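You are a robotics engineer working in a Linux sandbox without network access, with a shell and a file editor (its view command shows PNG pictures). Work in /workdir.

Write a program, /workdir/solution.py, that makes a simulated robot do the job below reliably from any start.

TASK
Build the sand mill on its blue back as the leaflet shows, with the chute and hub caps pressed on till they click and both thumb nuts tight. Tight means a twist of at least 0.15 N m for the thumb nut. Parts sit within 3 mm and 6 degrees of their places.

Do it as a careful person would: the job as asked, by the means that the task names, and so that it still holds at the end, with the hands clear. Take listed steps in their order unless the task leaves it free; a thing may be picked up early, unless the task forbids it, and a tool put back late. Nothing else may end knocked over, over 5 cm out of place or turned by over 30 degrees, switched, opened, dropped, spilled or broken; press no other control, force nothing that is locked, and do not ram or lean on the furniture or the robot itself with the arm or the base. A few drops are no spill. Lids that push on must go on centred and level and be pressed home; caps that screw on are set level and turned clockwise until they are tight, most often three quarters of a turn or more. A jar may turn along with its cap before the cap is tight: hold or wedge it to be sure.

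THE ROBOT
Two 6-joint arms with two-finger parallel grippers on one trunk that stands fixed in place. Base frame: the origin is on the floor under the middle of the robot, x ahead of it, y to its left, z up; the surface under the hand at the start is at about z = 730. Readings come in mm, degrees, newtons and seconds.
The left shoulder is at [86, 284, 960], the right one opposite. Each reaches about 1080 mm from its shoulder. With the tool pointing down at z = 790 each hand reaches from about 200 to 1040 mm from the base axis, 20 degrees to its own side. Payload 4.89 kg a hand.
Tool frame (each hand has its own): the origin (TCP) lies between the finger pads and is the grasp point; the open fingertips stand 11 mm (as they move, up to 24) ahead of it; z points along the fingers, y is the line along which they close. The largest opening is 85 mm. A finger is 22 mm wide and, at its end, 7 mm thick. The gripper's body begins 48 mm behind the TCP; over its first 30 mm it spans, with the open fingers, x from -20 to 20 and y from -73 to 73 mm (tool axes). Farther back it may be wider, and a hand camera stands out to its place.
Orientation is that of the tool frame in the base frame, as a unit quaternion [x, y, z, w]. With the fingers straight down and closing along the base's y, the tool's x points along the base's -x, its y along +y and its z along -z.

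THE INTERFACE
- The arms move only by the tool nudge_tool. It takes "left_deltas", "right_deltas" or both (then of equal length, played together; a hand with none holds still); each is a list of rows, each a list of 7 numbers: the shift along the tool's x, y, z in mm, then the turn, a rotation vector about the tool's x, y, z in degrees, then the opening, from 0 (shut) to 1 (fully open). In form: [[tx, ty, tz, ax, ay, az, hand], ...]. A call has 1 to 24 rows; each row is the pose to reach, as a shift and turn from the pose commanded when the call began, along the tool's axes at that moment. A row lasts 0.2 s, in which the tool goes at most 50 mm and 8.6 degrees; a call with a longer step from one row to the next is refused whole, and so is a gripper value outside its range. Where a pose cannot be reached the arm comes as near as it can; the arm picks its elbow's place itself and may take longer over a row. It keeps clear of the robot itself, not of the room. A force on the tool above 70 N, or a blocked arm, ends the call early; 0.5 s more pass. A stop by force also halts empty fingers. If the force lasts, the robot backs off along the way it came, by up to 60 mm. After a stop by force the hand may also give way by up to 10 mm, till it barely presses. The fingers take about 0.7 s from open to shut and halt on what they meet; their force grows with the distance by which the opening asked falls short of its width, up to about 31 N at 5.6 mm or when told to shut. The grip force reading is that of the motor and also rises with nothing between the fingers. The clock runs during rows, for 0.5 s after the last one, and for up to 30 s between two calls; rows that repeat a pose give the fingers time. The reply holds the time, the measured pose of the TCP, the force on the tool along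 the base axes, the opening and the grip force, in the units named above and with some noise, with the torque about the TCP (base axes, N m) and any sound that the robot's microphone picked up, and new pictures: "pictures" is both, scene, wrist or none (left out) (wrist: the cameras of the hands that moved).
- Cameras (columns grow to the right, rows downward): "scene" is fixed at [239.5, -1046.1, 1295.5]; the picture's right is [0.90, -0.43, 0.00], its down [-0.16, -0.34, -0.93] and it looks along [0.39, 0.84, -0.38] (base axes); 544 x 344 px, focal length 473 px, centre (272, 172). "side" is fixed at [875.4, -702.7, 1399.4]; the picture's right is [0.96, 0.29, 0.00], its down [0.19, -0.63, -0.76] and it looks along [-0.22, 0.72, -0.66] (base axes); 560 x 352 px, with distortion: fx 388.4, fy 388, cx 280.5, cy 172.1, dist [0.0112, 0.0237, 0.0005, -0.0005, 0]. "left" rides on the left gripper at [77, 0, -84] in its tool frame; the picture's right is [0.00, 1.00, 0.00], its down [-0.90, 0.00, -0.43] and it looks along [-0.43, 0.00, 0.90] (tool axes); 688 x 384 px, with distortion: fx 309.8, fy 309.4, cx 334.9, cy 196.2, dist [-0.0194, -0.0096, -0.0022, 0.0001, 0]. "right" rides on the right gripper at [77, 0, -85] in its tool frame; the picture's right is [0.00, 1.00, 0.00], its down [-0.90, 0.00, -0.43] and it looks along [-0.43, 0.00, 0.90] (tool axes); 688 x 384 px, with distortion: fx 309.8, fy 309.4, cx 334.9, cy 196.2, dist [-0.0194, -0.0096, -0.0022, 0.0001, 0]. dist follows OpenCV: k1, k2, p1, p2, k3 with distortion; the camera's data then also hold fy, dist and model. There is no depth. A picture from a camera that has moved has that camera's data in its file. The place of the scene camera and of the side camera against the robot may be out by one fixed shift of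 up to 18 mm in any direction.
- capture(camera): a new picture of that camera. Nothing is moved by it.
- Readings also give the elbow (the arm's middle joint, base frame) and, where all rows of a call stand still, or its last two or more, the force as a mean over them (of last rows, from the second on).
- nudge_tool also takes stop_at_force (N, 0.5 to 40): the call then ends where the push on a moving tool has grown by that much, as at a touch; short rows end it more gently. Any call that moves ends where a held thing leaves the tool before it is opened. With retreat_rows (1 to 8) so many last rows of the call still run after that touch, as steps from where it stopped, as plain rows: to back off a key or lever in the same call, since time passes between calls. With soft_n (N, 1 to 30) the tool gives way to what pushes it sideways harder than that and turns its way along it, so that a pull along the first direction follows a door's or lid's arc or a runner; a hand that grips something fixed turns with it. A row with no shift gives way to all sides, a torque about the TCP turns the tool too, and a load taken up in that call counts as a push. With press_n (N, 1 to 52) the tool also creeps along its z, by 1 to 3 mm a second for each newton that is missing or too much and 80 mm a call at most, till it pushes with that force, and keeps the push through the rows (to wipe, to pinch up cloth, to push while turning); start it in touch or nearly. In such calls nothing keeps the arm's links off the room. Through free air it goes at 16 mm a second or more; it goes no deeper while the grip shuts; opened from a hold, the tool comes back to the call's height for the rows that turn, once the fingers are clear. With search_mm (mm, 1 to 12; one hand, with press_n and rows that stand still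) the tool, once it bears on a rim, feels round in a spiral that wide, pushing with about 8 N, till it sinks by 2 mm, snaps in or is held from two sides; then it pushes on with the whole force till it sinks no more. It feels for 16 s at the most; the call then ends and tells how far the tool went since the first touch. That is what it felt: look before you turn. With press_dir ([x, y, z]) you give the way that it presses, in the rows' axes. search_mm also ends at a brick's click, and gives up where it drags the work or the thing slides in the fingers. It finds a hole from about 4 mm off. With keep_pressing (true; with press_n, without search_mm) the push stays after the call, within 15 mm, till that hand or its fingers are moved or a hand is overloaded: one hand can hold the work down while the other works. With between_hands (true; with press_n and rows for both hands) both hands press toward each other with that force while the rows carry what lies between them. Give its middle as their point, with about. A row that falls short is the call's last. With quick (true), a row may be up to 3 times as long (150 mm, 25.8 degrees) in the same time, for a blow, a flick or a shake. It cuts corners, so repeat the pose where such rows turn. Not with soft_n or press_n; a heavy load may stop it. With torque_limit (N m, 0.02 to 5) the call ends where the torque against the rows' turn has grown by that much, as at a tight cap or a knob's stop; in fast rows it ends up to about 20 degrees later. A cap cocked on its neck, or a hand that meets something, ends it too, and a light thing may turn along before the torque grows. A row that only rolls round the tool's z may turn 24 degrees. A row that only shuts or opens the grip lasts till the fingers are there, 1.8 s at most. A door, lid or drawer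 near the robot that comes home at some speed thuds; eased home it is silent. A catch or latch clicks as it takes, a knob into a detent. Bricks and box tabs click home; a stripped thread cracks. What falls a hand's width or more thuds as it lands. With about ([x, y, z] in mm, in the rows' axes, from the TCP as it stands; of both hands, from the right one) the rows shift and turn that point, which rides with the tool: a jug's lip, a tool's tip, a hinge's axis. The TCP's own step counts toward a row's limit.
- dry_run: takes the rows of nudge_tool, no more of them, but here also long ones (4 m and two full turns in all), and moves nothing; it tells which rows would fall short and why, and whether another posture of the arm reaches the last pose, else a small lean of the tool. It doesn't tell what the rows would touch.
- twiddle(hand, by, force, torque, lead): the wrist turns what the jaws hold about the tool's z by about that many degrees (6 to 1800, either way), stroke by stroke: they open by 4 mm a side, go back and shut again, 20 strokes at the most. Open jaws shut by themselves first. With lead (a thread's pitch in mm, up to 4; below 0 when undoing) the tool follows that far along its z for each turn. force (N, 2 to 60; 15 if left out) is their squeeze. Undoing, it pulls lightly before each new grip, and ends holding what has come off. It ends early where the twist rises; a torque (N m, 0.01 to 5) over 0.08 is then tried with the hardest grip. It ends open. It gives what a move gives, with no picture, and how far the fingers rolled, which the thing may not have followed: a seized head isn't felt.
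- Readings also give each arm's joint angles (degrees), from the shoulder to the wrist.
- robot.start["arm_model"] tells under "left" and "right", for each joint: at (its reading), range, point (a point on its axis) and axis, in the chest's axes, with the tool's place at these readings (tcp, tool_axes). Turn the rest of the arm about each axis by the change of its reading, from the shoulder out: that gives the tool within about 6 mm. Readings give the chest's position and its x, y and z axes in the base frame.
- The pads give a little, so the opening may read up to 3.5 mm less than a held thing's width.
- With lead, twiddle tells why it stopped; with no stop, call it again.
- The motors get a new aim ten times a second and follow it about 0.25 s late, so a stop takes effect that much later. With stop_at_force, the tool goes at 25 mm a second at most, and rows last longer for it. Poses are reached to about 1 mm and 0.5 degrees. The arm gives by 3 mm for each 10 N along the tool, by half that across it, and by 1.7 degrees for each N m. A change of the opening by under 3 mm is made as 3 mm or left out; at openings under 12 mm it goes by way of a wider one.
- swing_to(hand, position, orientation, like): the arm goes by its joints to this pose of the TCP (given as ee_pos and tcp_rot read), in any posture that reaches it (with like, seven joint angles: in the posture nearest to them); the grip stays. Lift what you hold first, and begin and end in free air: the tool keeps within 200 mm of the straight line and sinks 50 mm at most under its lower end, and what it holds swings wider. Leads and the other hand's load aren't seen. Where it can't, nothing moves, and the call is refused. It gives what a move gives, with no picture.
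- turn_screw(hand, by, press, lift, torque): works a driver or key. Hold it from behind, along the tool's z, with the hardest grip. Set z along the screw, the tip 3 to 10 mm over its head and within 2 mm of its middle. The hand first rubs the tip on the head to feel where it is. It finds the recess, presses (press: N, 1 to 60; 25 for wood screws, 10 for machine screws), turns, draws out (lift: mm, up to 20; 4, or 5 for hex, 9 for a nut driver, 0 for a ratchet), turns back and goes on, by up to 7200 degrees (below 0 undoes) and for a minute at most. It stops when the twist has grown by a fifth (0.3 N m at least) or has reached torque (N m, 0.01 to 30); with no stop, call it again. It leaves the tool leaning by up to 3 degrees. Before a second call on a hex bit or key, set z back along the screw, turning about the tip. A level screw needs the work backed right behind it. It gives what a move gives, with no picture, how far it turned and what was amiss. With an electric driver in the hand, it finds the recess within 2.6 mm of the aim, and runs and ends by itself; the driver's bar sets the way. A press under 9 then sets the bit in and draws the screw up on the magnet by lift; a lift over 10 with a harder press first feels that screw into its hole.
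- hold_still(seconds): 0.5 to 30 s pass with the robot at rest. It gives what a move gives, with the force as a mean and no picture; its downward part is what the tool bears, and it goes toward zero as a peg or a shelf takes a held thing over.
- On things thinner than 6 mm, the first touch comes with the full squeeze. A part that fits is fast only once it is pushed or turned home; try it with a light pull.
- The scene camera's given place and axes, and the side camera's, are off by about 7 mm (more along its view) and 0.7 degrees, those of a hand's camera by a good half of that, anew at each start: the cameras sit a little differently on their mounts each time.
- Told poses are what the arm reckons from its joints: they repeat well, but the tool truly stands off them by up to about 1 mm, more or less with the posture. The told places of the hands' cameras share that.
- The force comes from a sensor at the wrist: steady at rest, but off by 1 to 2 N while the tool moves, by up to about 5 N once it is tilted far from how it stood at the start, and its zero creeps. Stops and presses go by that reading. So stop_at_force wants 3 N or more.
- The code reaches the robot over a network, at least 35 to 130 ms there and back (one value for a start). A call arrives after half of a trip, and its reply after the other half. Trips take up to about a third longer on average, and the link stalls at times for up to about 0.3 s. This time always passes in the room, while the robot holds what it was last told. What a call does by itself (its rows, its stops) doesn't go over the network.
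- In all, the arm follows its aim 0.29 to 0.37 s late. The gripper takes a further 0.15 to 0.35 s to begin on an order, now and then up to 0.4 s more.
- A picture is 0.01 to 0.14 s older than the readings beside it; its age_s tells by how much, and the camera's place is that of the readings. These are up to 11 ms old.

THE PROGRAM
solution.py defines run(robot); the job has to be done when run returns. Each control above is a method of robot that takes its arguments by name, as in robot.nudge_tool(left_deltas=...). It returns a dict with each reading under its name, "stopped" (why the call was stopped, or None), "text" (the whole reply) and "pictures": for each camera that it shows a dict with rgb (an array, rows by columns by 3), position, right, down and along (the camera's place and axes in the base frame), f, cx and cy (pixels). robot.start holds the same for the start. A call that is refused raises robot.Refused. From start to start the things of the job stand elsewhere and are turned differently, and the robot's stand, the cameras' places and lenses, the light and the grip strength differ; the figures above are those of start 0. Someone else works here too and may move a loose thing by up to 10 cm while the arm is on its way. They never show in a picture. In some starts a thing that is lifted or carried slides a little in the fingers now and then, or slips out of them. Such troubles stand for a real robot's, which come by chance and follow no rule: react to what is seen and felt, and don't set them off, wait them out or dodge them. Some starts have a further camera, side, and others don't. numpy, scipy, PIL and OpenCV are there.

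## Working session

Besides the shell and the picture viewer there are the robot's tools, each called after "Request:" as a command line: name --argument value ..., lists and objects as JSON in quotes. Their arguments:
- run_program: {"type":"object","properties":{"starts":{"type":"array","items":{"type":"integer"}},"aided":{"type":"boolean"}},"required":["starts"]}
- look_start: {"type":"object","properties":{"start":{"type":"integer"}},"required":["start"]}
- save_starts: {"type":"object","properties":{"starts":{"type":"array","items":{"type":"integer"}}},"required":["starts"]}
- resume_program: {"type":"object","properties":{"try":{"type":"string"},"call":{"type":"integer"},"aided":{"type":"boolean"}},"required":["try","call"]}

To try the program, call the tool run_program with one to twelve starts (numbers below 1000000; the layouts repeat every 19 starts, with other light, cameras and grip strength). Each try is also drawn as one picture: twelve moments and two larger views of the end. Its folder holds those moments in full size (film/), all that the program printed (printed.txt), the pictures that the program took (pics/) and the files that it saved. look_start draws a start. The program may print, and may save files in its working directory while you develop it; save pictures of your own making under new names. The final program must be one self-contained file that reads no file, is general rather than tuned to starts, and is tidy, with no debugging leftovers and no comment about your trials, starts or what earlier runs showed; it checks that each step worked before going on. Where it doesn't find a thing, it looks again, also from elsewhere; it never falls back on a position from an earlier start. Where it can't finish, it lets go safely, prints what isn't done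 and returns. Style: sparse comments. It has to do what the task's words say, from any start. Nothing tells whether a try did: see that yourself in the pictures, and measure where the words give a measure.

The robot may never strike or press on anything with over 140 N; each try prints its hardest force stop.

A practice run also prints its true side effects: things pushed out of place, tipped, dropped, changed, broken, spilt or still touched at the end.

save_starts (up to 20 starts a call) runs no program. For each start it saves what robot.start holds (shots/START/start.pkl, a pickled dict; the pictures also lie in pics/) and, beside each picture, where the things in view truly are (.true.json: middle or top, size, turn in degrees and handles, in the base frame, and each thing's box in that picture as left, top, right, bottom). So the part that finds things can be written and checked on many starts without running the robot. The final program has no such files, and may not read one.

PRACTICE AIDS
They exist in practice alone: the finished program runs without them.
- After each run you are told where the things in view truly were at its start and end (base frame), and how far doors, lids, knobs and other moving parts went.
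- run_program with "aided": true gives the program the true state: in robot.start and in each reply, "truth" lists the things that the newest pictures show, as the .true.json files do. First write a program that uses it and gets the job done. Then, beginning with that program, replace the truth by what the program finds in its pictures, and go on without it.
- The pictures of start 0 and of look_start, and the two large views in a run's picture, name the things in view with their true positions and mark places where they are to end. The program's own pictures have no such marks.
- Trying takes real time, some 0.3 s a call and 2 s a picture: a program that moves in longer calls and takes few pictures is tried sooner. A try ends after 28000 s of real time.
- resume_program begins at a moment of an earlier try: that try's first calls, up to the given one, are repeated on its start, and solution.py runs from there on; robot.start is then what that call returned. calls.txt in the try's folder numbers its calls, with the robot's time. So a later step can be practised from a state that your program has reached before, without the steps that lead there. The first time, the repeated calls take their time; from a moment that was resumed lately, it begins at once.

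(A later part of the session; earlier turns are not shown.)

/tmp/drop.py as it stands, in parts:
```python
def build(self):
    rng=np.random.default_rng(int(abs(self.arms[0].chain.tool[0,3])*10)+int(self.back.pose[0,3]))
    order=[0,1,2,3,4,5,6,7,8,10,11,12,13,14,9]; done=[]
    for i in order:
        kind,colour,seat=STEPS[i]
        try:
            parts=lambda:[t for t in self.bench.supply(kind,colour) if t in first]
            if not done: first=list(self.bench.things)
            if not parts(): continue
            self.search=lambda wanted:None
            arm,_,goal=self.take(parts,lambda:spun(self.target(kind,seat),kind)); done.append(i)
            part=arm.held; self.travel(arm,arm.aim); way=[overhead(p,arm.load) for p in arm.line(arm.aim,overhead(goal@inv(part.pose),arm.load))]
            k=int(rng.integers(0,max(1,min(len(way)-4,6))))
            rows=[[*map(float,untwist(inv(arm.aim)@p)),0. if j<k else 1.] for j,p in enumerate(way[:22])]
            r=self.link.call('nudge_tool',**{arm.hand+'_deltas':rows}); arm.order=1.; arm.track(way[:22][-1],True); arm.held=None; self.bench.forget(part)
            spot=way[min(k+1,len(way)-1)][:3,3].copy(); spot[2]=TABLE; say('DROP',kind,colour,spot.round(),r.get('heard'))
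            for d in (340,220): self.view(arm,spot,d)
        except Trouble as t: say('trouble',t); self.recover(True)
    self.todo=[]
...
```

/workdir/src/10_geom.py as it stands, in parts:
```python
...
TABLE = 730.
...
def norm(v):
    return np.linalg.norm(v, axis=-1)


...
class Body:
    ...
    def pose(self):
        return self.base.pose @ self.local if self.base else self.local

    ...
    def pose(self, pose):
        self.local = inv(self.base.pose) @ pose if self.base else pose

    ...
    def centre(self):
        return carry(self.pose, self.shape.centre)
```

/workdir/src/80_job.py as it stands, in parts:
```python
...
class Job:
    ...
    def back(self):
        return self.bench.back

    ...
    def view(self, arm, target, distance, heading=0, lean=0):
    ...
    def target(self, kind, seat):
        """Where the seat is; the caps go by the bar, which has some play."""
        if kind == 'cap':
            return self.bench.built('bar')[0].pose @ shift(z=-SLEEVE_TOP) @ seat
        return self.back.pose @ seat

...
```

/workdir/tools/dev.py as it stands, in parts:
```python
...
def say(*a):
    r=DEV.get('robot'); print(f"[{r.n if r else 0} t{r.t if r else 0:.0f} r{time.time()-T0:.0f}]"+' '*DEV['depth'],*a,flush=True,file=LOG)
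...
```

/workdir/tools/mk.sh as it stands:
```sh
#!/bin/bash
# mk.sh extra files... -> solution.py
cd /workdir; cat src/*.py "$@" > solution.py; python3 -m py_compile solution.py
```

View /workdir/v/s.png

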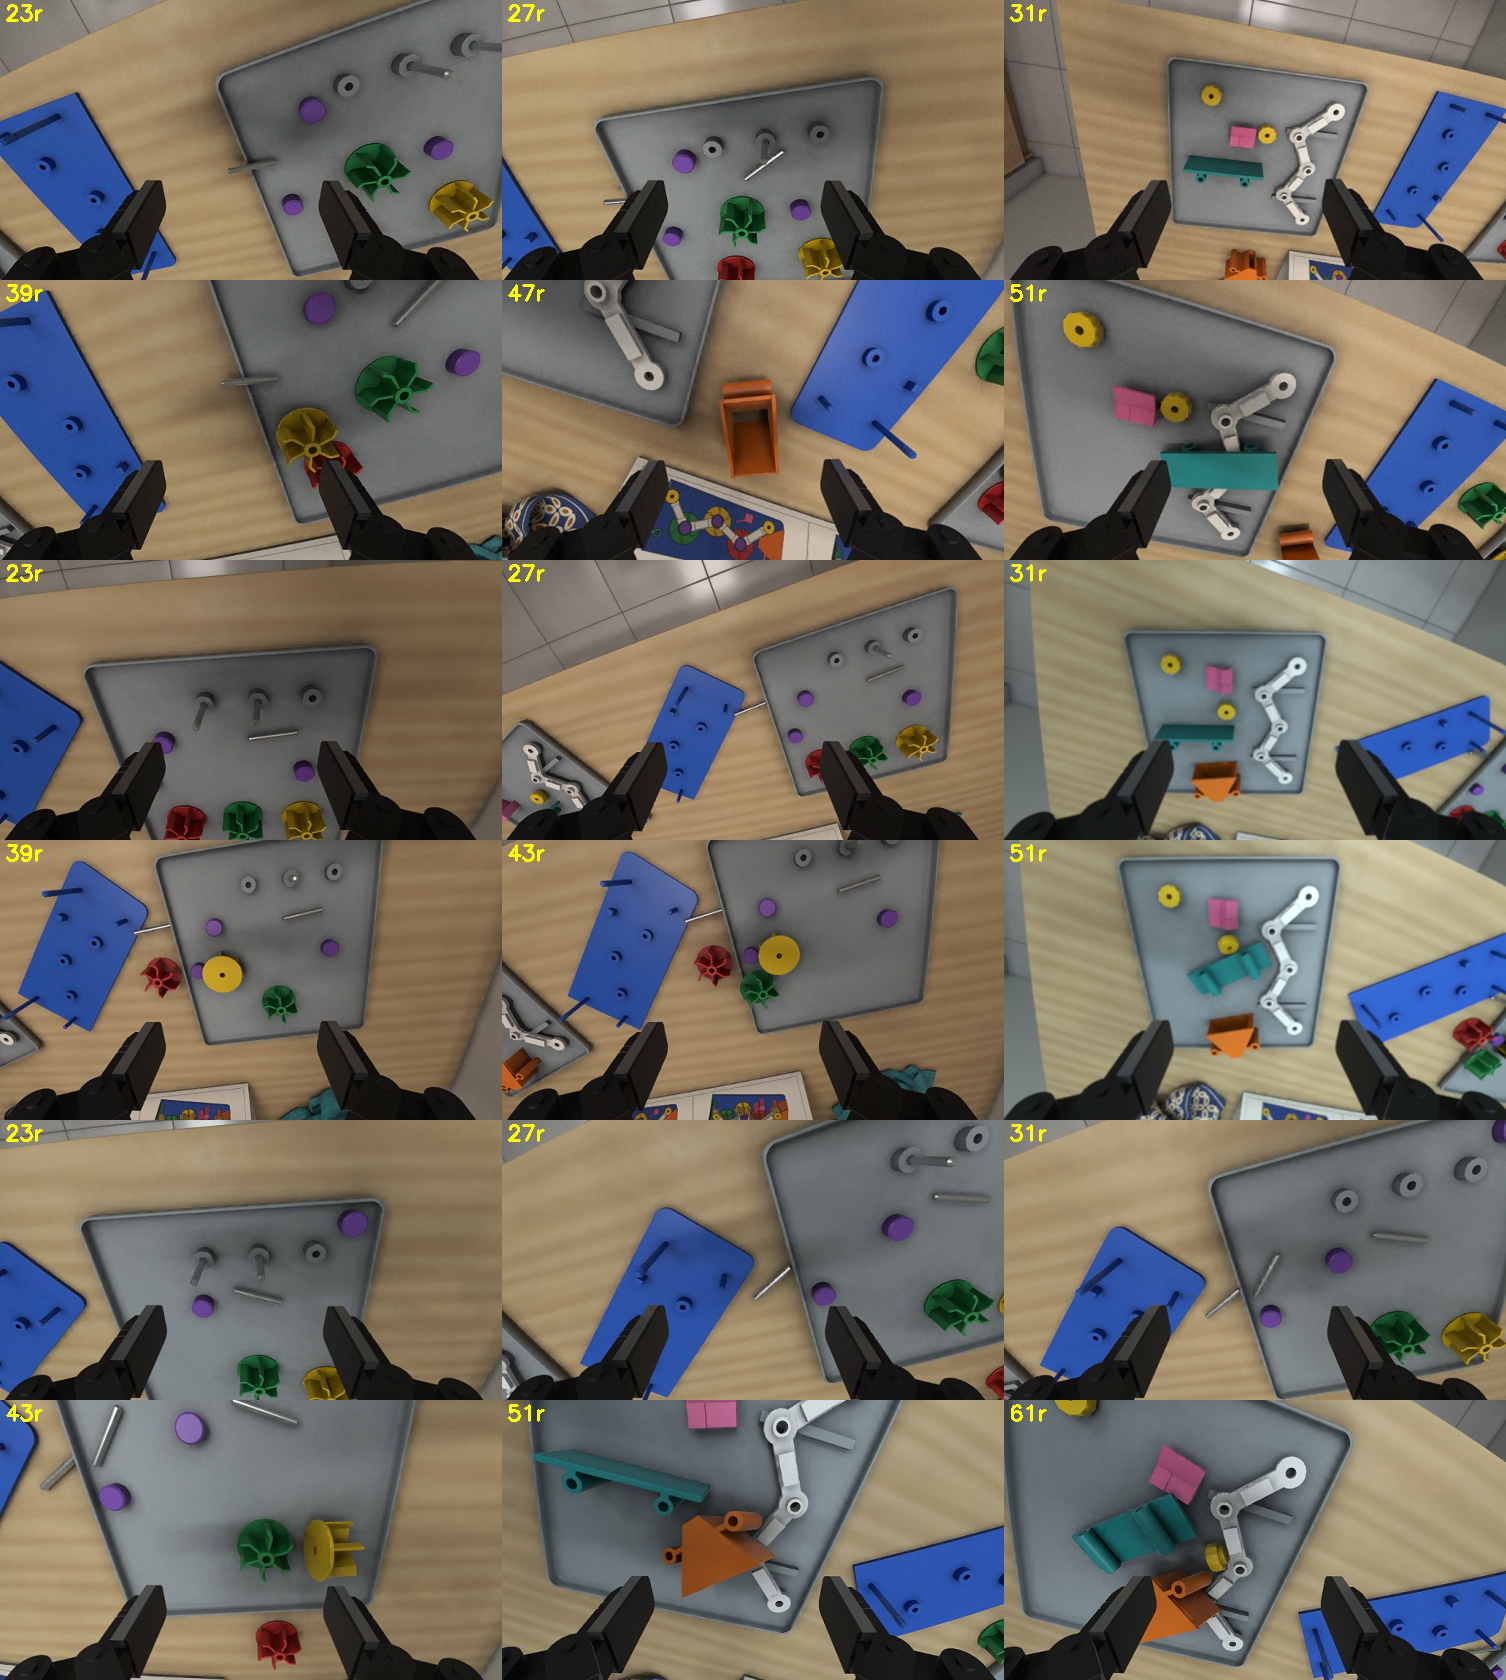

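```bash
cd /workdir
python3 - <<'E'
s=open('/tmp/drop.py').read()
s=s.replace("order=[0,1,2,3,4,5,6,7,8,10,11,12,13,14,9]","order=[12,0,13,1,14,2,3,10,9,11,4,5,6,7,8]")
s=s.replace("self.target(kind,seat)","self.back.pose@seat")
s=s.replace("k=int(rng.integers(0,max(1,min(len(way)-4,6))))","k=int(rng.integers(0,max(1,min(len(way)-1,8)))); way+=way[-1:]*3")
s=s.replace("            for d in (340,220): self.view(arm,spot,d)\n","""            self.view(arm,spot,330); name={'cap':'hub cap','wheel':f'{colour} paddle'}.get(kind,kind)
            c=[t for t in self.link.reply['truth'] if name in t['name'] and 'centre' in t and not any(b.kind in(kind,'stand') and norm(b.centre[:2]-t['centre'][:2])<6 for b in self.bench.things) and not any(norm(np.subtract(t['centre'],o))<3 for o in seen)]
            if not c: continue
            t=min(c,key=lambda t:norm(t['centre']-spot)); seen.append(t['centre']); n0=DEV['n']
            for h,l in ((0,10),(110,0),(-110,0)): self.view(arm,np.array([*t['centre'][:2],TABLE+15])+rng.normal(0,5,3),190,h,l)
            say('CASE',repr((kind,colour,n0,DEV['n'],spot.round().tolist(),{k:t.get(k) for k in('centre','yaw','tilt')})))
""").replace("done=[]","done=[]; seen=[]")
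open('/tmp/drop.py','w').write(s)
E
tools/mk.sh tools/dev.py /tmp/drop.py
```

```text
(no output)
```

Request:
run_program --starts '[85,86,87,88]' --aided true

```text
start 85: the program ran to its end; ended at 630 s after 325 calls; force stops 0; side effects: none; picture: runs/023_start85/film.png
truly, at the start (base frame, mm): sand mill back middle [749.0, 53.0, 762.0], turned 66.0 degrees; cross bar middle [735.0, -157.0, 748.0], turned -87.0 degrees; steel axle middle [673.0, 441.0, 760.0], turned -90.0 degrees; red paddle wheel middle [859.0, 287.0, 749.0], turned 93.0 degrees; steel axle middle [673.0, 391.0, 760.0], turned -90.0 degrees; yellow paddle wheel middle [863.0, 373.0, 749.0], turned 128.0 degrees; steel axle middle [673.0, 341.0, 760.0], turned -90.0 degrees; green paddle wheel middle [768.0, 369.0, 749.0], turned -108.0 degrees; sand hopper middle [830.0, -280.0, 754.0], turned -43.0 degrees; mill foot middle [752.0, -275.0, 754.0], turned -87.0 degrees; hub cap middle [659.0, 482.0, 740.0], turned -21.0 degrees; hub cap middle [777.0, 208.0, 736.0], turned -122.0 degrees; hub cap middle [682.0, 194.0, 736.0], turned -20.0 degrees; sand chute middle [690.0, -315.0, 751.0], turned -87.0 degrees; thumb nut middle [704.0, -232.0, 741.0], turned 82.0 degrees; thumb nut middle [645.0, -306.0, 741.0], turned -87.0 degrees
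truly, at the end (base frame, mm): sand mill back middle [736.0, 53.0, 762.0], turned 56.0 degrees; cross bar middle [727.0, -86.0, 750.0], turned -31.0 degrees; steel axle middle [732.0, 168.0, 733.0], turned 19.0 degrees; red paddle wheel middle [820.0, 180.0, 754.0], turned 175.0 degrees; steel axle middle [729.0, 156.0, 733.0], turned -158.0 degrees; yellow paddle wheel middle [783.0, 142.0, 754.0], turned 59.0 degrees; steel axle middle [769.0, 214.0, 733.0], turned -144.0 degrees; green paddle wheel middle [774.0, 303.0, 749.0], turned -113.0 degrees; sand hopper middle [744.0, -165.0, 760.0], turned -22.0 degrees; mill foot middle [787.0, -138.0, 744.0], turned -24.0 degrees; hub cap middle [728.0, 253.0, 740.0], turned -17.0 degrees; hub cap middle [747.0, 165.0, 736.0], turned -150.0 degrees; hub cap middle [682.0, 184.0, 741.0], turned -41.0 degrees; sand chute middle [705.0, -203.0, 750.0], turned -124.0 degrees; thumb nut middle [704.0, -232.0, 741.0], turned 82.0 degrees; thumb nut middle [645.0, -306.0, 741.0], turned -87.0 degrees
END 0 left; t 630 real 773

start 86: the program ran to its end; ended at 635 s after 354 calls; force stops 0; side effects: none; picture: runs/023_start86/film.png
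truly, at the start (base frame, mm): sand mill back middle [825.0, -21.0, 762.0], turned -16.0 degrees; cross bar middle [769.0, -245.0, 748.0], turned -89.0 degrees; steel axle middle [673.0, 341.0, 760.0], turned -90.0 degrees; red paddle wheel middle [825.0, 176.0, 749.0], turned 147.0 degrees; steel axle middle [673.0, 291.0, 760.0], turned -90.0 degrees; yellow paddle wheel middle [846.0, 341.0, 749.0], turned -73.0 degrees; steel axle middle [673.0, 241.0, 760.0], turned -90.0 degrees; green paddle wheel middle [751.0, 273.0, 749.0], turned 173.0 degrees; sand hopper middle [854.0, -334.0, 754.0], turned -99.0 degrees; mill foot middle [781.0, -364.0, 754.0], turned -89.0 degrees; hub cap middle [849.0, 265.0, 740.0], turned 176.0 degrees; hub cap middle [749.0, 160.0, 740.0], turned 110.0 degrees; hub cap middle [690.0, 153.0, 740.0], turned 17.0 degrees; sand chute middle [718.0, -402.0, 751.0], turned -89.0 degrees; thumb nut middle [689.0, -323.0, 741.0], turned -33.0 degrees; thumb nut middle [673.0, -391.0, 741.0], turned -89.0 degrees
truly, at the end (base frame, mm): sand mill back middle [766.0, -23.0, 762.0], turned -22.0 degrees; cross bar middle [757.0, -151.0, 746.0], turned -71.0 degrees; steel axle middle [713.0, 164.0, 737.0], turned -158.0 degrees; red paddle wheel middle [810.0, 107.0, 748.0], turned 117.0 degrees; steel axle middle [734.0, 204.0, 737.0], turned 50.0 degrees; yellow paddle wheel middle [816.0, 225.0, 749.0], turned -77.0 degrees; steel axle middle [739.0, 63.0, 737.0], turned 8.0 degrees; green paddle wheel middle [763.0, 1.0, 756.0], turned 159.0 degrees; sand hopper middle [850.0, -140.0, 759.0], turned -72.0 degrees; mill foot middle [766.0, -202.0, 749.0], turned -53.0 degrees; hub cap middle [789.0, 43.0, 741.0], turned 159.0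 degrees; hub cap middle [726.0, 59.0, 740.0], turned -107.0 degrees; hub cap middle [730.0, 3.0, 741.0], turned 34.0 degrees; sand chute middle [676.0, -144.0, 741.0], turned -38.0 degrees; thumb nut middle [707.0, -149.0, 737.0], turned 122.0 degrees; thumb nut middle [731.0, -117.0, 742.0], turned -67.0 degrees
END 0 left; t 635 real 789

start 87: the program ran to its end; ended at 601 s after 318 calls; force stops 0; side effects: none; picture: runs/023_start87/film.png
truly, at the start (base frame, mm): sand mill back middle [744.0, -26.0, 762.0], turned -133.0 degrees; cross bar middle [768.0, -242.0, 748.0], turned -90.0 degrees; steel axle middle [673.0, 341.0, 760.0], turned -90.0 degrees; red paddle wheel middle [826.0, 231.0, 749.0], turned 48.0 degrees; steel axle middle [673.0, 291.0, 760.0], turned -90.0 degrees; yellow paddle wheel middle [773.0, 366.0, 749.0], turned 164.0 degrees; steel axle middle [673.0, 241.0, 760.0], turned -90.0 degrees; green paddle wheel middle [724.0, 260.0, 749.0], turned 113.0 degrees; sand hopper middle [948.0, -342.0, 750.0], turned -84.0 degrees; mill foot middle [778.0, -360.0, 754.0], turned -90.0 degrees; hub cap middle [890.0, 254.0, 740.0], turned 15.0 degrees; hub cap middle [751.0, 153.0, 740.0], turned -168.0 degrees; hub cap middle [710.0, 150.0, 740.0], turned 3.0 degrees; sand chute middle [715.0, -397.0, 751.0], turned -90.0 degrees; thumb nut middle [670.0, -326.0, 741.0], turned -90.0 degrees; thumb nut middle [670.0, -386.0, 741.0], turned -90.0 degrees
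truly, at the end (base frame, mm): sand mill back middle [744.0, -26.0, 762.0], turned -133.0 degrees; cross bar middle [762.0, -173.0, 748.0], turned -103.0 degrees; steel axle middle [722.0, 323.0, 737.0], turned -151.0 degrees; red paddle wheel middle [826.0, 232.0, 749.0], turned 48.0 degrees; steel axle middle [671.0, 176.0, 737.0], turned 161.0 degrees; yellow paddle wheel middle [760.0, 213.0, 749.0], turned 114.0 degrees; steel axle middle [757.0, -6.0, 738.0], turned -178.0 degrees; green paddle wheel middle [684.0, 209.0, 757.0], turned 87.0 degrees; sand hopper middle [930.0, -284.0, 758.0], turned -90.0 degrees; mill foot middle [724.0, -284.0, 750.0], turned -97.0 degrees; hub cap middle [789.0, 60.0, 736.0], turned -64.0 degrees; hub cap middle [708.0, 207.0, 740.0], turned -179.0 degrees; hub cap middle [702.0, 98.0, 739.0], turned 41.0 degrees; sand chute middle [765.0, -153.0, 747.0], turned -120.0 degrees; thumb nut middle [651.0, -172.0, 740.0], turned 168.0 degrees; thumb nut middle [798.0, -126.0, 742.0], turned 50.0 degrees
END 0 left; t 601 real 738

start 88: the program ran to its end; ended at 696 s after 367 calls; force stops 0; side effects: none; picture: runs/023_start88/film.png
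truly, at the start (base frame, mm): sand mill back middle [919.0, 71.0, 762.0], turned 69.0 degrees; cross bar middle [878.0, -137.0, 748.0], turned 86.0 degrees; steel axle middle [773.0, 441.0, 760.0], turned -90.0 degrees; red paddle wheel middle [943.0, 291.0, 749.0], turned -90.0 degrees; steel axle middle [773.0, 391.0, 760.0], turned -90.0 degrees; yellow paddle wheel middle [928.0, 427.0, 749.0], turned -1.0 degrees; steel axle middle [773.0, 341.0, 760.0], turned -90.0 degrees; green paddle wheel middle [848.0, 368.0, 749.0], turned -42.0 degrees; sand hopper middle [941.0, -258.0, 754.0], turned -88.0 degrees; mill foot middle [871.0, -257.0, 754.0], turned -88.0 degrees; hub cap middle [838.0, 464.0, 740.0], turned 37.0 degrees; hub cap middle [874.0, 252.0, 740.0], turned 35.0 degrees; hub cap middle [778.0, 201.0, 736.0], turned -118.0 degrees; sand chute middle [808.0, -296.0, 751.0], turned -88.0 degrees; thumb nut middle [817.0, -219.0, 741.0], turned -22.0 degrees; thumb nut middle [763.0, -287.0, 741.0], turned -88.0 degrees
truly, at the end (base frame, mm): sand mill back middle [763.0, 71.0, 762.0], turned 9.0 degrees; cross bar middle [844.0, -85.0, 750.0], turned 60.0 degrees; steel axle middle [772.0, 208.0, 736.0], turned -155.0 degrees; red paddle wheel middle [800.0, 94.0, 759.0], turned 158.0 degrees; steel axle middle [748.0, 87.0, 738.0], turned 159.0 degrees; yellow paddle wheel middle [896.0, 358.0, 749.0], turned -2.0 degrees; steel axle middle [779.0, 120.0, 738.0], turned 8.0 degrees; green paddle wheel middle [787.0, 51.0, 750.0], turned -71.0 degrees; sand hopper middle [862.0, -142.0, 754.0], turned -77.0 degrees; mill foot middle [831.0, -229.0, 755.0], turned -80.0 degrees; hub cap middle [811.0, 339.0, 740.0], turned 24.0 degrees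; hub cap middle [741.0, -20.0, 741.0], turned -101.0 degrees; hub cap middle [840.0, 159.0, 736.0], turned -153.0 degrees; sand chute middle [744.0, -112.0, 741.0], turned -142.0 degrees; thumb nut middle [814.0, -196.0, 743.0], turned 129.0 degrees; thumb nut middle [735.0, -173.0, 741.0], turned 50.0 degrees
END 0 left; t 696 real 861
```

```bash
cd /workdir && wc -l src/*.py && ls runs | tail -20 && cat tools/mk.sh
```

```text
  231 src/10_geom.py
  157 src/20_parts.py
  183 src/30_fit.py
  259 src/35_find.py
  225 src/50_arm.py
  171 src/60_bench.py
  154 src/70_plan.py
  654 src/80_job.py
 2034 total
019_start60
019_start70
019_start76
019_start83
020_start76
020_start77
020_start78
020_start79
020_start81
020_start82
020_start83
020_start84
021_start84
022_start76
022_start77
022_start82
023_start85
023_start86
023_start87
023_start88
#!/bin/bash
# mk.sh extra files... -> solution.py
cd /workdir; cat src/*.py "$@" > solution.py; python3 -m py_compile solution.py
```

```bash
cd /workdir && cat src/10_geom.py src/20_parts.py
```

```text
"""Builds the sand mill on its blue back, in the order of the leaflet."""
import contextlib
import functools
import itertools

import cv2
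import numpy as np
from scipy import fft, ndimage
from scipy.spatial import cKDTree
from scipy.spatial.transform import Rotation

HANDS = ('left', 'right')
UP = np.array([0., 0., 1.])
TABLE = 730.


# Geometry: poses are 4 x 4 matrices, lengths are mm, angles are degrees.

def frame(p=(0, 0, 0), R=np.eye(3)):
    T = np.eye(4)
    T[:3, :3], T[:3, 3] = R, p
    return T


def turn(x=0., y=0., z=0.):
    return frame(R=Rotation.from_rotvec([x, y, z], degrees=True).as_matrix())


def shift(x=0., y=0., z=0.):
    return frame((x, y, z))


def flat(x, y, z, yaw=0.):
    return shift(x, y, z) @ turn(z=yaw)


def twist(v):
    return shift(*v[:3]) @ turn(*v[3:])


def untwist(T):
    return np.r_[T[:3, 3], Rotation.from_matrix(T[:3, :3]).as_rotvec(degrees=True)]


def inv(T):
    return frame(-T[:3, :3].T @ T[:3, 3], T[:3, :3].T)


def carry(T, points):
    return np.asarray(points, float) @ T[:3, :3].T + T[:3, 3]


def yaw_of(T):
    return np.degrees(np.arctan2(T[1, 0] - T[0, 1], T[0, 0] + T[1, 1]))


def tilt_of(T):
    return np.degrees(np.arccos(np.clip(T[2, 2], -1, 1)))


def bearing(v):
    return np.degrees(np.arctan2(v[1], v[0]))


def wrap(angle, period=360.):
    return (angle + period / 2) % period - period / 2


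def norm(v):
    return np.linalg.norm(v, axis=-1)


def unit(v):
    return v / np.maximum(norm(v), 1e-9)[..., None]


def ring(n, start=0., end=360.):
    a = np.radians(start + (end - start) * (np.arange(n) + .5) / n)
    return np.c_[np.cos(a), np.sin(a)]


def at_height(xy, z):
    return np.c_[xy, np.broadcast_to(z, len(xy))]


class Prism:
    """A convex upright solid. `edges` names those that show: top, bottom, sides."""

    def __init__(self, outline, z0, z1, edges='tbs', radius=None, bore=None):
        self.outline = np.array(outline, float)
        self.z0, self.z1, self.edges, self.radius, self.bore = z0, z1, edges, radius, bore
        self.middle = self.outline.mean(0)
        along = unit(np.roll(self.outline, -1, 0) - self.outline)
        normals = np.c_[along[:, 1], -along[:, 0]]
        if normals[0] @ (self.outline[0] - self.middle) < 0:
            normals = -normals
        self.normals = np.vstack([at_height(normals, 0), UP, -UP])
        self.limits = np.r_[(normals * self.outline).sum(1), z1, -z0]
        self.corners = np.vstack([at_height(self.outline, z0), at_height(self.outline, z1)])
        self.centre = self.corners.mean(0)
        self.size = norm(self.corners - self.centre).max()

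    def gap(self, points):
        return (points @ self.normals.T - self.limits).max(1)

    def blocks(self, points, eye, margin):
        """Whether the solid, grown by margin, lies between each point and the eye."""
        room = self.limits + margin - points @ self.normals.T
        rate = (eye - points) @ self.normals.T
        t = room / np.where(abs(rate) < 1e-9, 1e-9, rate)
        leave = np.where(rate > -1e-9, t, 1).min(1)
        return np.where(rate > -1e-9, 0, t).max(1) < np.minimum(leave, 1)

    def rim(self, spacing):
        """Points round the outline, with tangents and outward normals."""
        if self.radius:
            out = ring(max(12, int(2 * np.pi * self.radius / spacing)))
            return self.middle + self.radius * out, np.c_[-out[:, 1], out[:, 0]], out
        rows = []
        for a, b, out in zip(self.outline, np.roll(self.outline, -1, 0), self.normals):
            n = max(1, int(norm(b - a) / spacing - .37))
            rows += [[*(a + (b - a) * (i + 1) / (n + 1)), *unit(b - a), *out[:2]] for i in range(n)]
        return np.hsplit(np.array(rows), 3)

    def skin(self, spacing):
        xy = np.vstack([self.rim(spacing)[0], self.outline[:0 if self.radius else None]])
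        heights = np.linspace(self.z0, self.z1, int((self.z1 - self.z0) / spacing / 1.5) + 2)
        return np.vstack([at_height(xy, z) for z in heights])


def cylinder(x, y, r, z0, z1, edges='tbs', bore=None):
    return Prism(np.array([x, y]) + r * ring(20), z0, z1, edges, r, bore)


def box(x0, x1, y0, y1, z0, z1, edges='tbs'):
    return Prism([(x0, y0), (x1, y0), (x1, y1), (x0, y1)], z0, z1, edges)


def beam(a, b, width, z0, z1, edges='tbs', trim=0.):
    a, b = np.array(a, float), np.array(b, float)
    along = unit(b - a)
    side = np.array([-along[1], along[0]]) * width / 2
    a, b = a + trim * along, b - trim * along
    return Prism([a - side, b - side, b + side, a + side], z0, z1, edges)


class Shape:
    """A thing made of prisms, with points sampled along its edges."""

    def __init__(self, solids, spacing=1.5):
        self.solids = solids
        fixed, rounded = [], [np.zeros((0, 4))]
        for s in solids:
            xy, along, out = s.rim(spacing)
            for key, z, inward in (('t', s.z1, -.3), ('b', s.z0, .3)):
                if key in s.edges:
                    fixed.append(np.c_[at_height(xy, z), at_height(along, 0),
                                       at_height(xy + .4 * out, z + inward)])
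            if s.bore:
                out = ring(16)
                points = at_height(s.middle + s.bore * out, s.z1)
                fixed.append(np.c_[points, -out[:, 1], out[:, 0], np.zeros(16), points + UP])
            n = int((s.z1 - s.z0) / spacing - .37)
            if 's' not in s.edges or n < 2:
                continue
            zs = np.linspace(s.z0, s.z1, n + 2)[1:-1]
            if s.radius:
                rounded.append(np.c_[np.tile(s.middle, (n, 1)), zs, np.full(n, s.radius)])
                continue
            sides = s.normals[:-2]
            for corner, a, b in zip(s.outline, sides, np.roll(sides, 1, 0)):
                if a @ b < .85:
                    points = at_height(np.tile(corner, (n, 1)), zs)
                    fixed.append(np.c_[points, np.tile(UP, (n, 1)), points + .4 * (a + b)])
        fixed = np.vstack(fixed or [np.zeros((0, 9))])
        self.points, self.tangents = fixed[:, :3], fixed[:, 3:6]
        self.rounded = np.vstack(rounded)
        self.bare = np.r_[self.gap(fixed[:, 6:]) > 0, np.ones(2 * len(self.rounded), bool)]
        self.corners = np.vstack([s.corners for s in solids])
        self.low, self.high = self.corners.min(0), self.corners.max(0)
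        self.centre = (self.low + self.high) / 2
        self.size = norm(self.corners - self.centre).max()
        self.splits = np.cumsum([len(s.corners) for s in solids])[:-1]
        self.skin = np.vstack([s.skin(2 * spacing) for s in solids])

    def gap(self, points):
        return np.min([s.gap(points) for s in self.solids], 0)

    def edges(self, eye):
        """Edge points and their directions, with the cylinders' outlines as seen from the eye."""
        axis, r = self.rounded[:, :3], self.rounded[:, 3:]
        to_eye = eye[:2] - axis[:, :2]
        ahead = unit(to_eye)
        k = np.minimum(r / norm(to_eye)[:, None], 1)
        side = np.c_[-ahead[:, 1], ahead[:, 0]] * np.sqrt(1 - k * k)
        outlines = [axis + at_height(r * (k * ahead + sign * side), 0) for sign in (1, -1)]
        return (np.vstack([self.points, *outlines]),
                np.vstack([self.tangents, np.tile(UP, (2 * len(axis), 1))]))

    def hides(self, points, eye, margin):
        hidden = np.zeros(len(points), bool)
        rays = unit(points - eye)
        if not (norm(np.cross(rays, self.centre - eye)) < self.size + abs(margin)).any():
            return hidden
        for s in self.solids:
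            near = np.flatnonzero(~hidden & (norm(np.cross(rays, s.centre - eye)) < s.size + abs(margin)))
            if len(near):
                hidden[near] = s.blocks(points[near], eye, margin)
        return hidden


class Body:
    """A shape at a pose, in the base frame or, if a hand is named, in that hand's tool frame.

    It rides along with its `base`, if it has one."""

    def __init__(self, shape, pose, hand=None):
        self.shape, self.local, self.hand, self.base = shape, pose, hand, None

    @property
    def pose(self):
        return self.base.pose @ self.local if self.base else self.local

    @pose.setter
    def pose(self, pose):
        self.local = inv(self.base.pose) @ pose if self.base else pose

    @property
    def centre(self):
        return carry(self.pose, self.shape.centre)


# The kit. Each part's frame is at its underside and is turned like the back's when it is built in.

POSTS = [(-31, 88), (-31, -106)]
PINS = [(31, 88), (31, -106)]
BOSSES = [(12, 38), (-14, -14), (12, -66)]
PEG = (-36, 44)
PLATE, BOSS_TOP, PEG_TOP, PIN_TOP, POST_TOP, SLEEVE_TOP, AXLE_TOP = 5, 13, 17, 35, 64, 46, 57
BAR_THICK, COLLAR, TRAY_FLOOR, SOCKET_TOP, SOCKET_PITCH, RAILS = 5.3, 11.6, 4, 11.6, 50, 8
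BAR_TOP = SLEEVE_TOP + BAR_THICK
PITCH = 1.
KNOTS = [POSTS[0], *BOSSES, POSTS[1]]


def back_shape():
    corner = np.array([38.35, 107.7]) + 12 * ring(7, -4, 97)
    outline = [(-59.9, -120), (59.9, -120), *corner, *(corner * [-1, 1])[::-1]]
    return Shape([Prism(outline, .8, PLATE), box(-39.6, -32.4, 40.3, 47.5, PLATE, PEG_TOP)]
                 + [cylinder(x, y, 7.6, PLATE, BOSS_TOP, bore=3.05) for x, y in BOSSES]
                 + [cylinder(x, y, 2.85, PLATE, PIN_TOP - 2, 'bs') for x, y in PINS]
                 + [cylinder(x, y, 2.85, PLATE, POST_TOP - 2, 'bs') for x, y in POSTS])


def wheel_shape():
    solids = [cylinder(0, 0, 25.9, 0, 2.5), cylinder(0, 0, 6.9, 2.5, 29.7, 't', 3.3)]
    for angle in range(0, 360, 60):
        a, b, c, d = carry(turn(z=angle), [(6, 0, 0), (19.1, 0, 0), (18.5, -.2, 0), (24.3, 4.8, 0)])[:, :2]
        solids += [beam(a, b, 2.3, 2.5, 27.6, 'tb'), beam(c, d, 2.3, 2.5, 27.6)]
    return Shape(solids)


def bar_shape():
    solids = [cylinder(x, y, 11.9, 0, BAR_THICK + .1, bore=3.9) for x, y in POSTS]
    for x, y in BOSSES:
        solids += [cylinder(x, y, 12, 0, BAR_THICK), cylinder(x, y, 6.3, BAR_THICK, COLLAR, bore=3.95)]
    for a, b in zip(KNOTS, KNOTS[1:]):
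        solids += [beam(a, b, 14.9, 0, BAR_THICK, 'tb'), beam(a, b, 11.8, BAR_THICK, 10.5, trim=17.2)]
    return Shape(solids)


def tray_outline(radius):
    middles = [(116.5, 126.5), (-116.5, 126.5), (-116.5, -126.5), (116.5, -126.5)]
    return np.vstack([m + radius * ring(3, 90 * i - 22.5, 90 * i + 112.5) for i, m in enumerate(middles)])


SLEEVES = [cylinder(x, 0, 6.9, 0, 40.6, bore=3.5) for x in (-31, 31)]
SHAPES = {
    'back': back_shape(),
    'axle': Shape([cylinder(0, 0, 2.85, 1.1, 50.4, 'bs'), cylinder(0, 0, 1.75, 0, 51.5, 't')], 1),
    'socket': Shape([cylinder(0, 0, 8.8, 0, SOCKET_TOP)]),
    'stand': Shape([cylinder(0, 0, 8.8, 0, SOCKET_TOP), cylinder(0, 0, 2.85, SOCKET_TOP, 51.5, 'ts')]),
    'tray': Shape([Prism(tray_outline(13), 0, 14, 'tb'), Prism(tray_outline(8.5), 0, 14, '')], 2.5),
    'leaflet': Shape([box(-1, 1, -210, 210, 0, 297)], 6),
    'chute': Shape([box(-7.8, 7.8, -7.8, 7.8, 0, 33.7), beam((5.25, -6.4), (13, -23.7), 2.7, 0, 33.7)], 1.2),
    'wheel': wheel_shape(),
    'hopper': Shape([Prism([(-8, -16), (8, -16), (35.9, 33.9), (-35.9, 33.9)], 0, 40.6),
                     box(-26, 26, -2, 2, 0, 40.6, 'tb'), *SLEEVES]),
    'foot': Shape([box(-55.7, 55.7, -13.9, -9.2, 0, 40.5), *SLEEVES,
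                   *[box(x - 3, x + 3, -11, -5, 0, 40.5, 'tb') for x in (-31, 31)]]),
    'bar': bar_shape(),
    'nut': Shape([cylinder(0, 0, 12.1, 0, 14.9, 't', 3.2), cylinder(0, 0, 12.3, 0, 13, 'bs')], 1.2),
    'cap': Shape([cylinder(0, 0, 10.9, 0, 10.5)], 1.2),
}
PERIOD = {'tray': 180, 'wheel': 60, 'nut': 15, 'cap': 15, 'axle': 15}
STEPS = ([('axle', None, shift(*boss, PLATE)) for boss in BOSSES]
         + [('chute', 'pink', shift(*PEG, PLATE))]
         + [('wheel', colour, shift(*boss, BOSS_TOP)) for colour, boss in zip(('red', 'yellow', 'green'), BOSSES)]
         + [('hopper', 'orange', shift(0, POSTS[0][1], PLATE)), ('foot', 'teal', shift(0, POSTS[1][1], PLATE)),
            ('bar', 'white', shift(z=SLEEVE_TOP))]
         + [('nut', 'yellow', shift(*post, BAR_TOP)) for post in POSTS]
         + [('cap', 'purple', shift(*boss, BAR_TOP)) for boss in BOSSES])

# How high over its seat each part first meets what it goes on.
ENTRY = {'axle': BOSS_TOP - PLATE, 'chute': PEG_TOP - PLATE, 'wheel': AXLE_TOP - BOSS_TOP, 'hopper': POST_TOP - PLATE,
         'foot': POST_TOP - PLATE, 'bar': POST_TOP - SLEEVE_TOP, 'nut': POST_TOP - BAR_TOP, 'cap': COLLAR - BAR_THICK}
# How high over its seat a part may stand once it has gone on, before it is pressed or screwed down.
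STANDOFF = {'chute': 4, 'nut': 9, 'cap': 4}
# How far a part may sit off its seat: three shifts, three turns.
PLAY = {'axle': (.2, .2, .3, .5, .5, 0), 'chute': (.3, .3, .5, .5, .5, 1), 'hopper': (.4, .4, .3, .3, .3, .5),
        'foot': (.4, .4, .3, .3, .3, .5), 'bar': (.6, .6, 1, .3, 2, .4), 'nut': (.3, .3, 2, 0, 0, 0),
        'cap': (.7, .7, 1, 0, 0, 0)}


class Thing(Body):
    """`home` is where it was taken from, `grip` its likely pose in the hand, `seat` its pose on the back."""

    def __init__(self, kind, colour, pose=np.eye(4)):
        super().__init__(SHAPES[kind], pose)
        self.kind, self.colour = kind, colour
        self.home = self.grip = self.seat = None


# The hand.

DOWN = turn(y=180)


def fingertip(opening):
    """How far the fingertips stand ahead of the TCP."""
    return np.sqrt(57.15 ** 2 - (opening / 2 - 5.4) ** 2) - 32.3


def fingers(opening):
    tip, solids = fingertip(opening), []
    for half, inner, outer, start, end in ((11.2, 0, 7.5, 0, 38), (9, 7, 14, 9, 45), (13, 0, 16, 37, 60),
                                           (18, 10, 32, 43, 80)):
        for side in (1, -1):
            y = sorted((side * (opening / 2 + inner), side * (opening / 2 + outer)))
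            solids.append(box(-half, half, *y, tip - end, tip - start, ''))
    return Shape(solids, 20)


@functools.lru_cache(None)
def whole_hand(opening):
    return Shape(fingers(opening).solids + [box(-20, 20, -73, 73, -78, -48, ''), box(-45, 45, -45, 45, -240, -78, ''),
                                            box(45, 105, -25, 25, -115, -58, '')], 20)


class Hold:
    """How a part is gripped: its width, the opening to come with, and places (x, y, z, yaw) for the fingertips."""

    def __init__(self, width, opening, places):
        self.width, self.opening, self.places = width, opening, places


@functools.lru_cache(None)
def grips(kind):
    """The tool's poses on a part, each with a cost for lying off the best place."""
    hold, found = HOLDS[kind], []
    leans = (0, 10, -10, 20, -20, 30, -30, 45, -45, 60, -60)
    for place, lean, aside, short in itertools.product(hold.places, leans, (0, 4, -4), (0, 2)):
        pose = flat(*place) @ shift(z=5) @ turn(y=lean) @ DOWN @ shift(aside, 0, 5 - short - fingertip(hold.width))
        if whole_hand(hold.opening).gap(carry(inv(pose), SHAPES[kind].skin[::3])).min() > 1:
            found.append((abs(aside) + 2 * short, pose))
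    return found


def round_places(x, y, z, step=15, first=0):
    return [(x, y, z, yaw) for yaw in np.arange(first, first + 360, step)]


def rib_places():
    for a, b in np.array([KNOTS[1:3], KNOTS[2:4]]):
        yield from round_places(*(a + b) / 2, 0, 180, bearing(b - a))


HOLDS = {
    'back': Hold(15.5, 32, round_places(*BOSSES[1], PLATE + 1.5, 30)),
    'axle': Hold(6, 22, round_places(0, 0, 30)),
    'chute': Hold(16, 30, round_places(0, 4, 16, 180, 90)),
    'wheel': Hold(51, 63, round_places(0, 0, 12, 60, 101.2)),
    'hopper': Hold(76, 85, round_places(0, 0, 20, 180, 90)),
    'foot': Hold(4.8, 20, round_places(0, -11.55, 22, 180)),
    'bar': Hold(14.8, 30, list(rib_places())),
    'nut': Hold(25.5, 38, round_places(0, 0, 3)),
    'cap': Hold(21.6, 31, round_places(0, 0, 5.7)),
}
```

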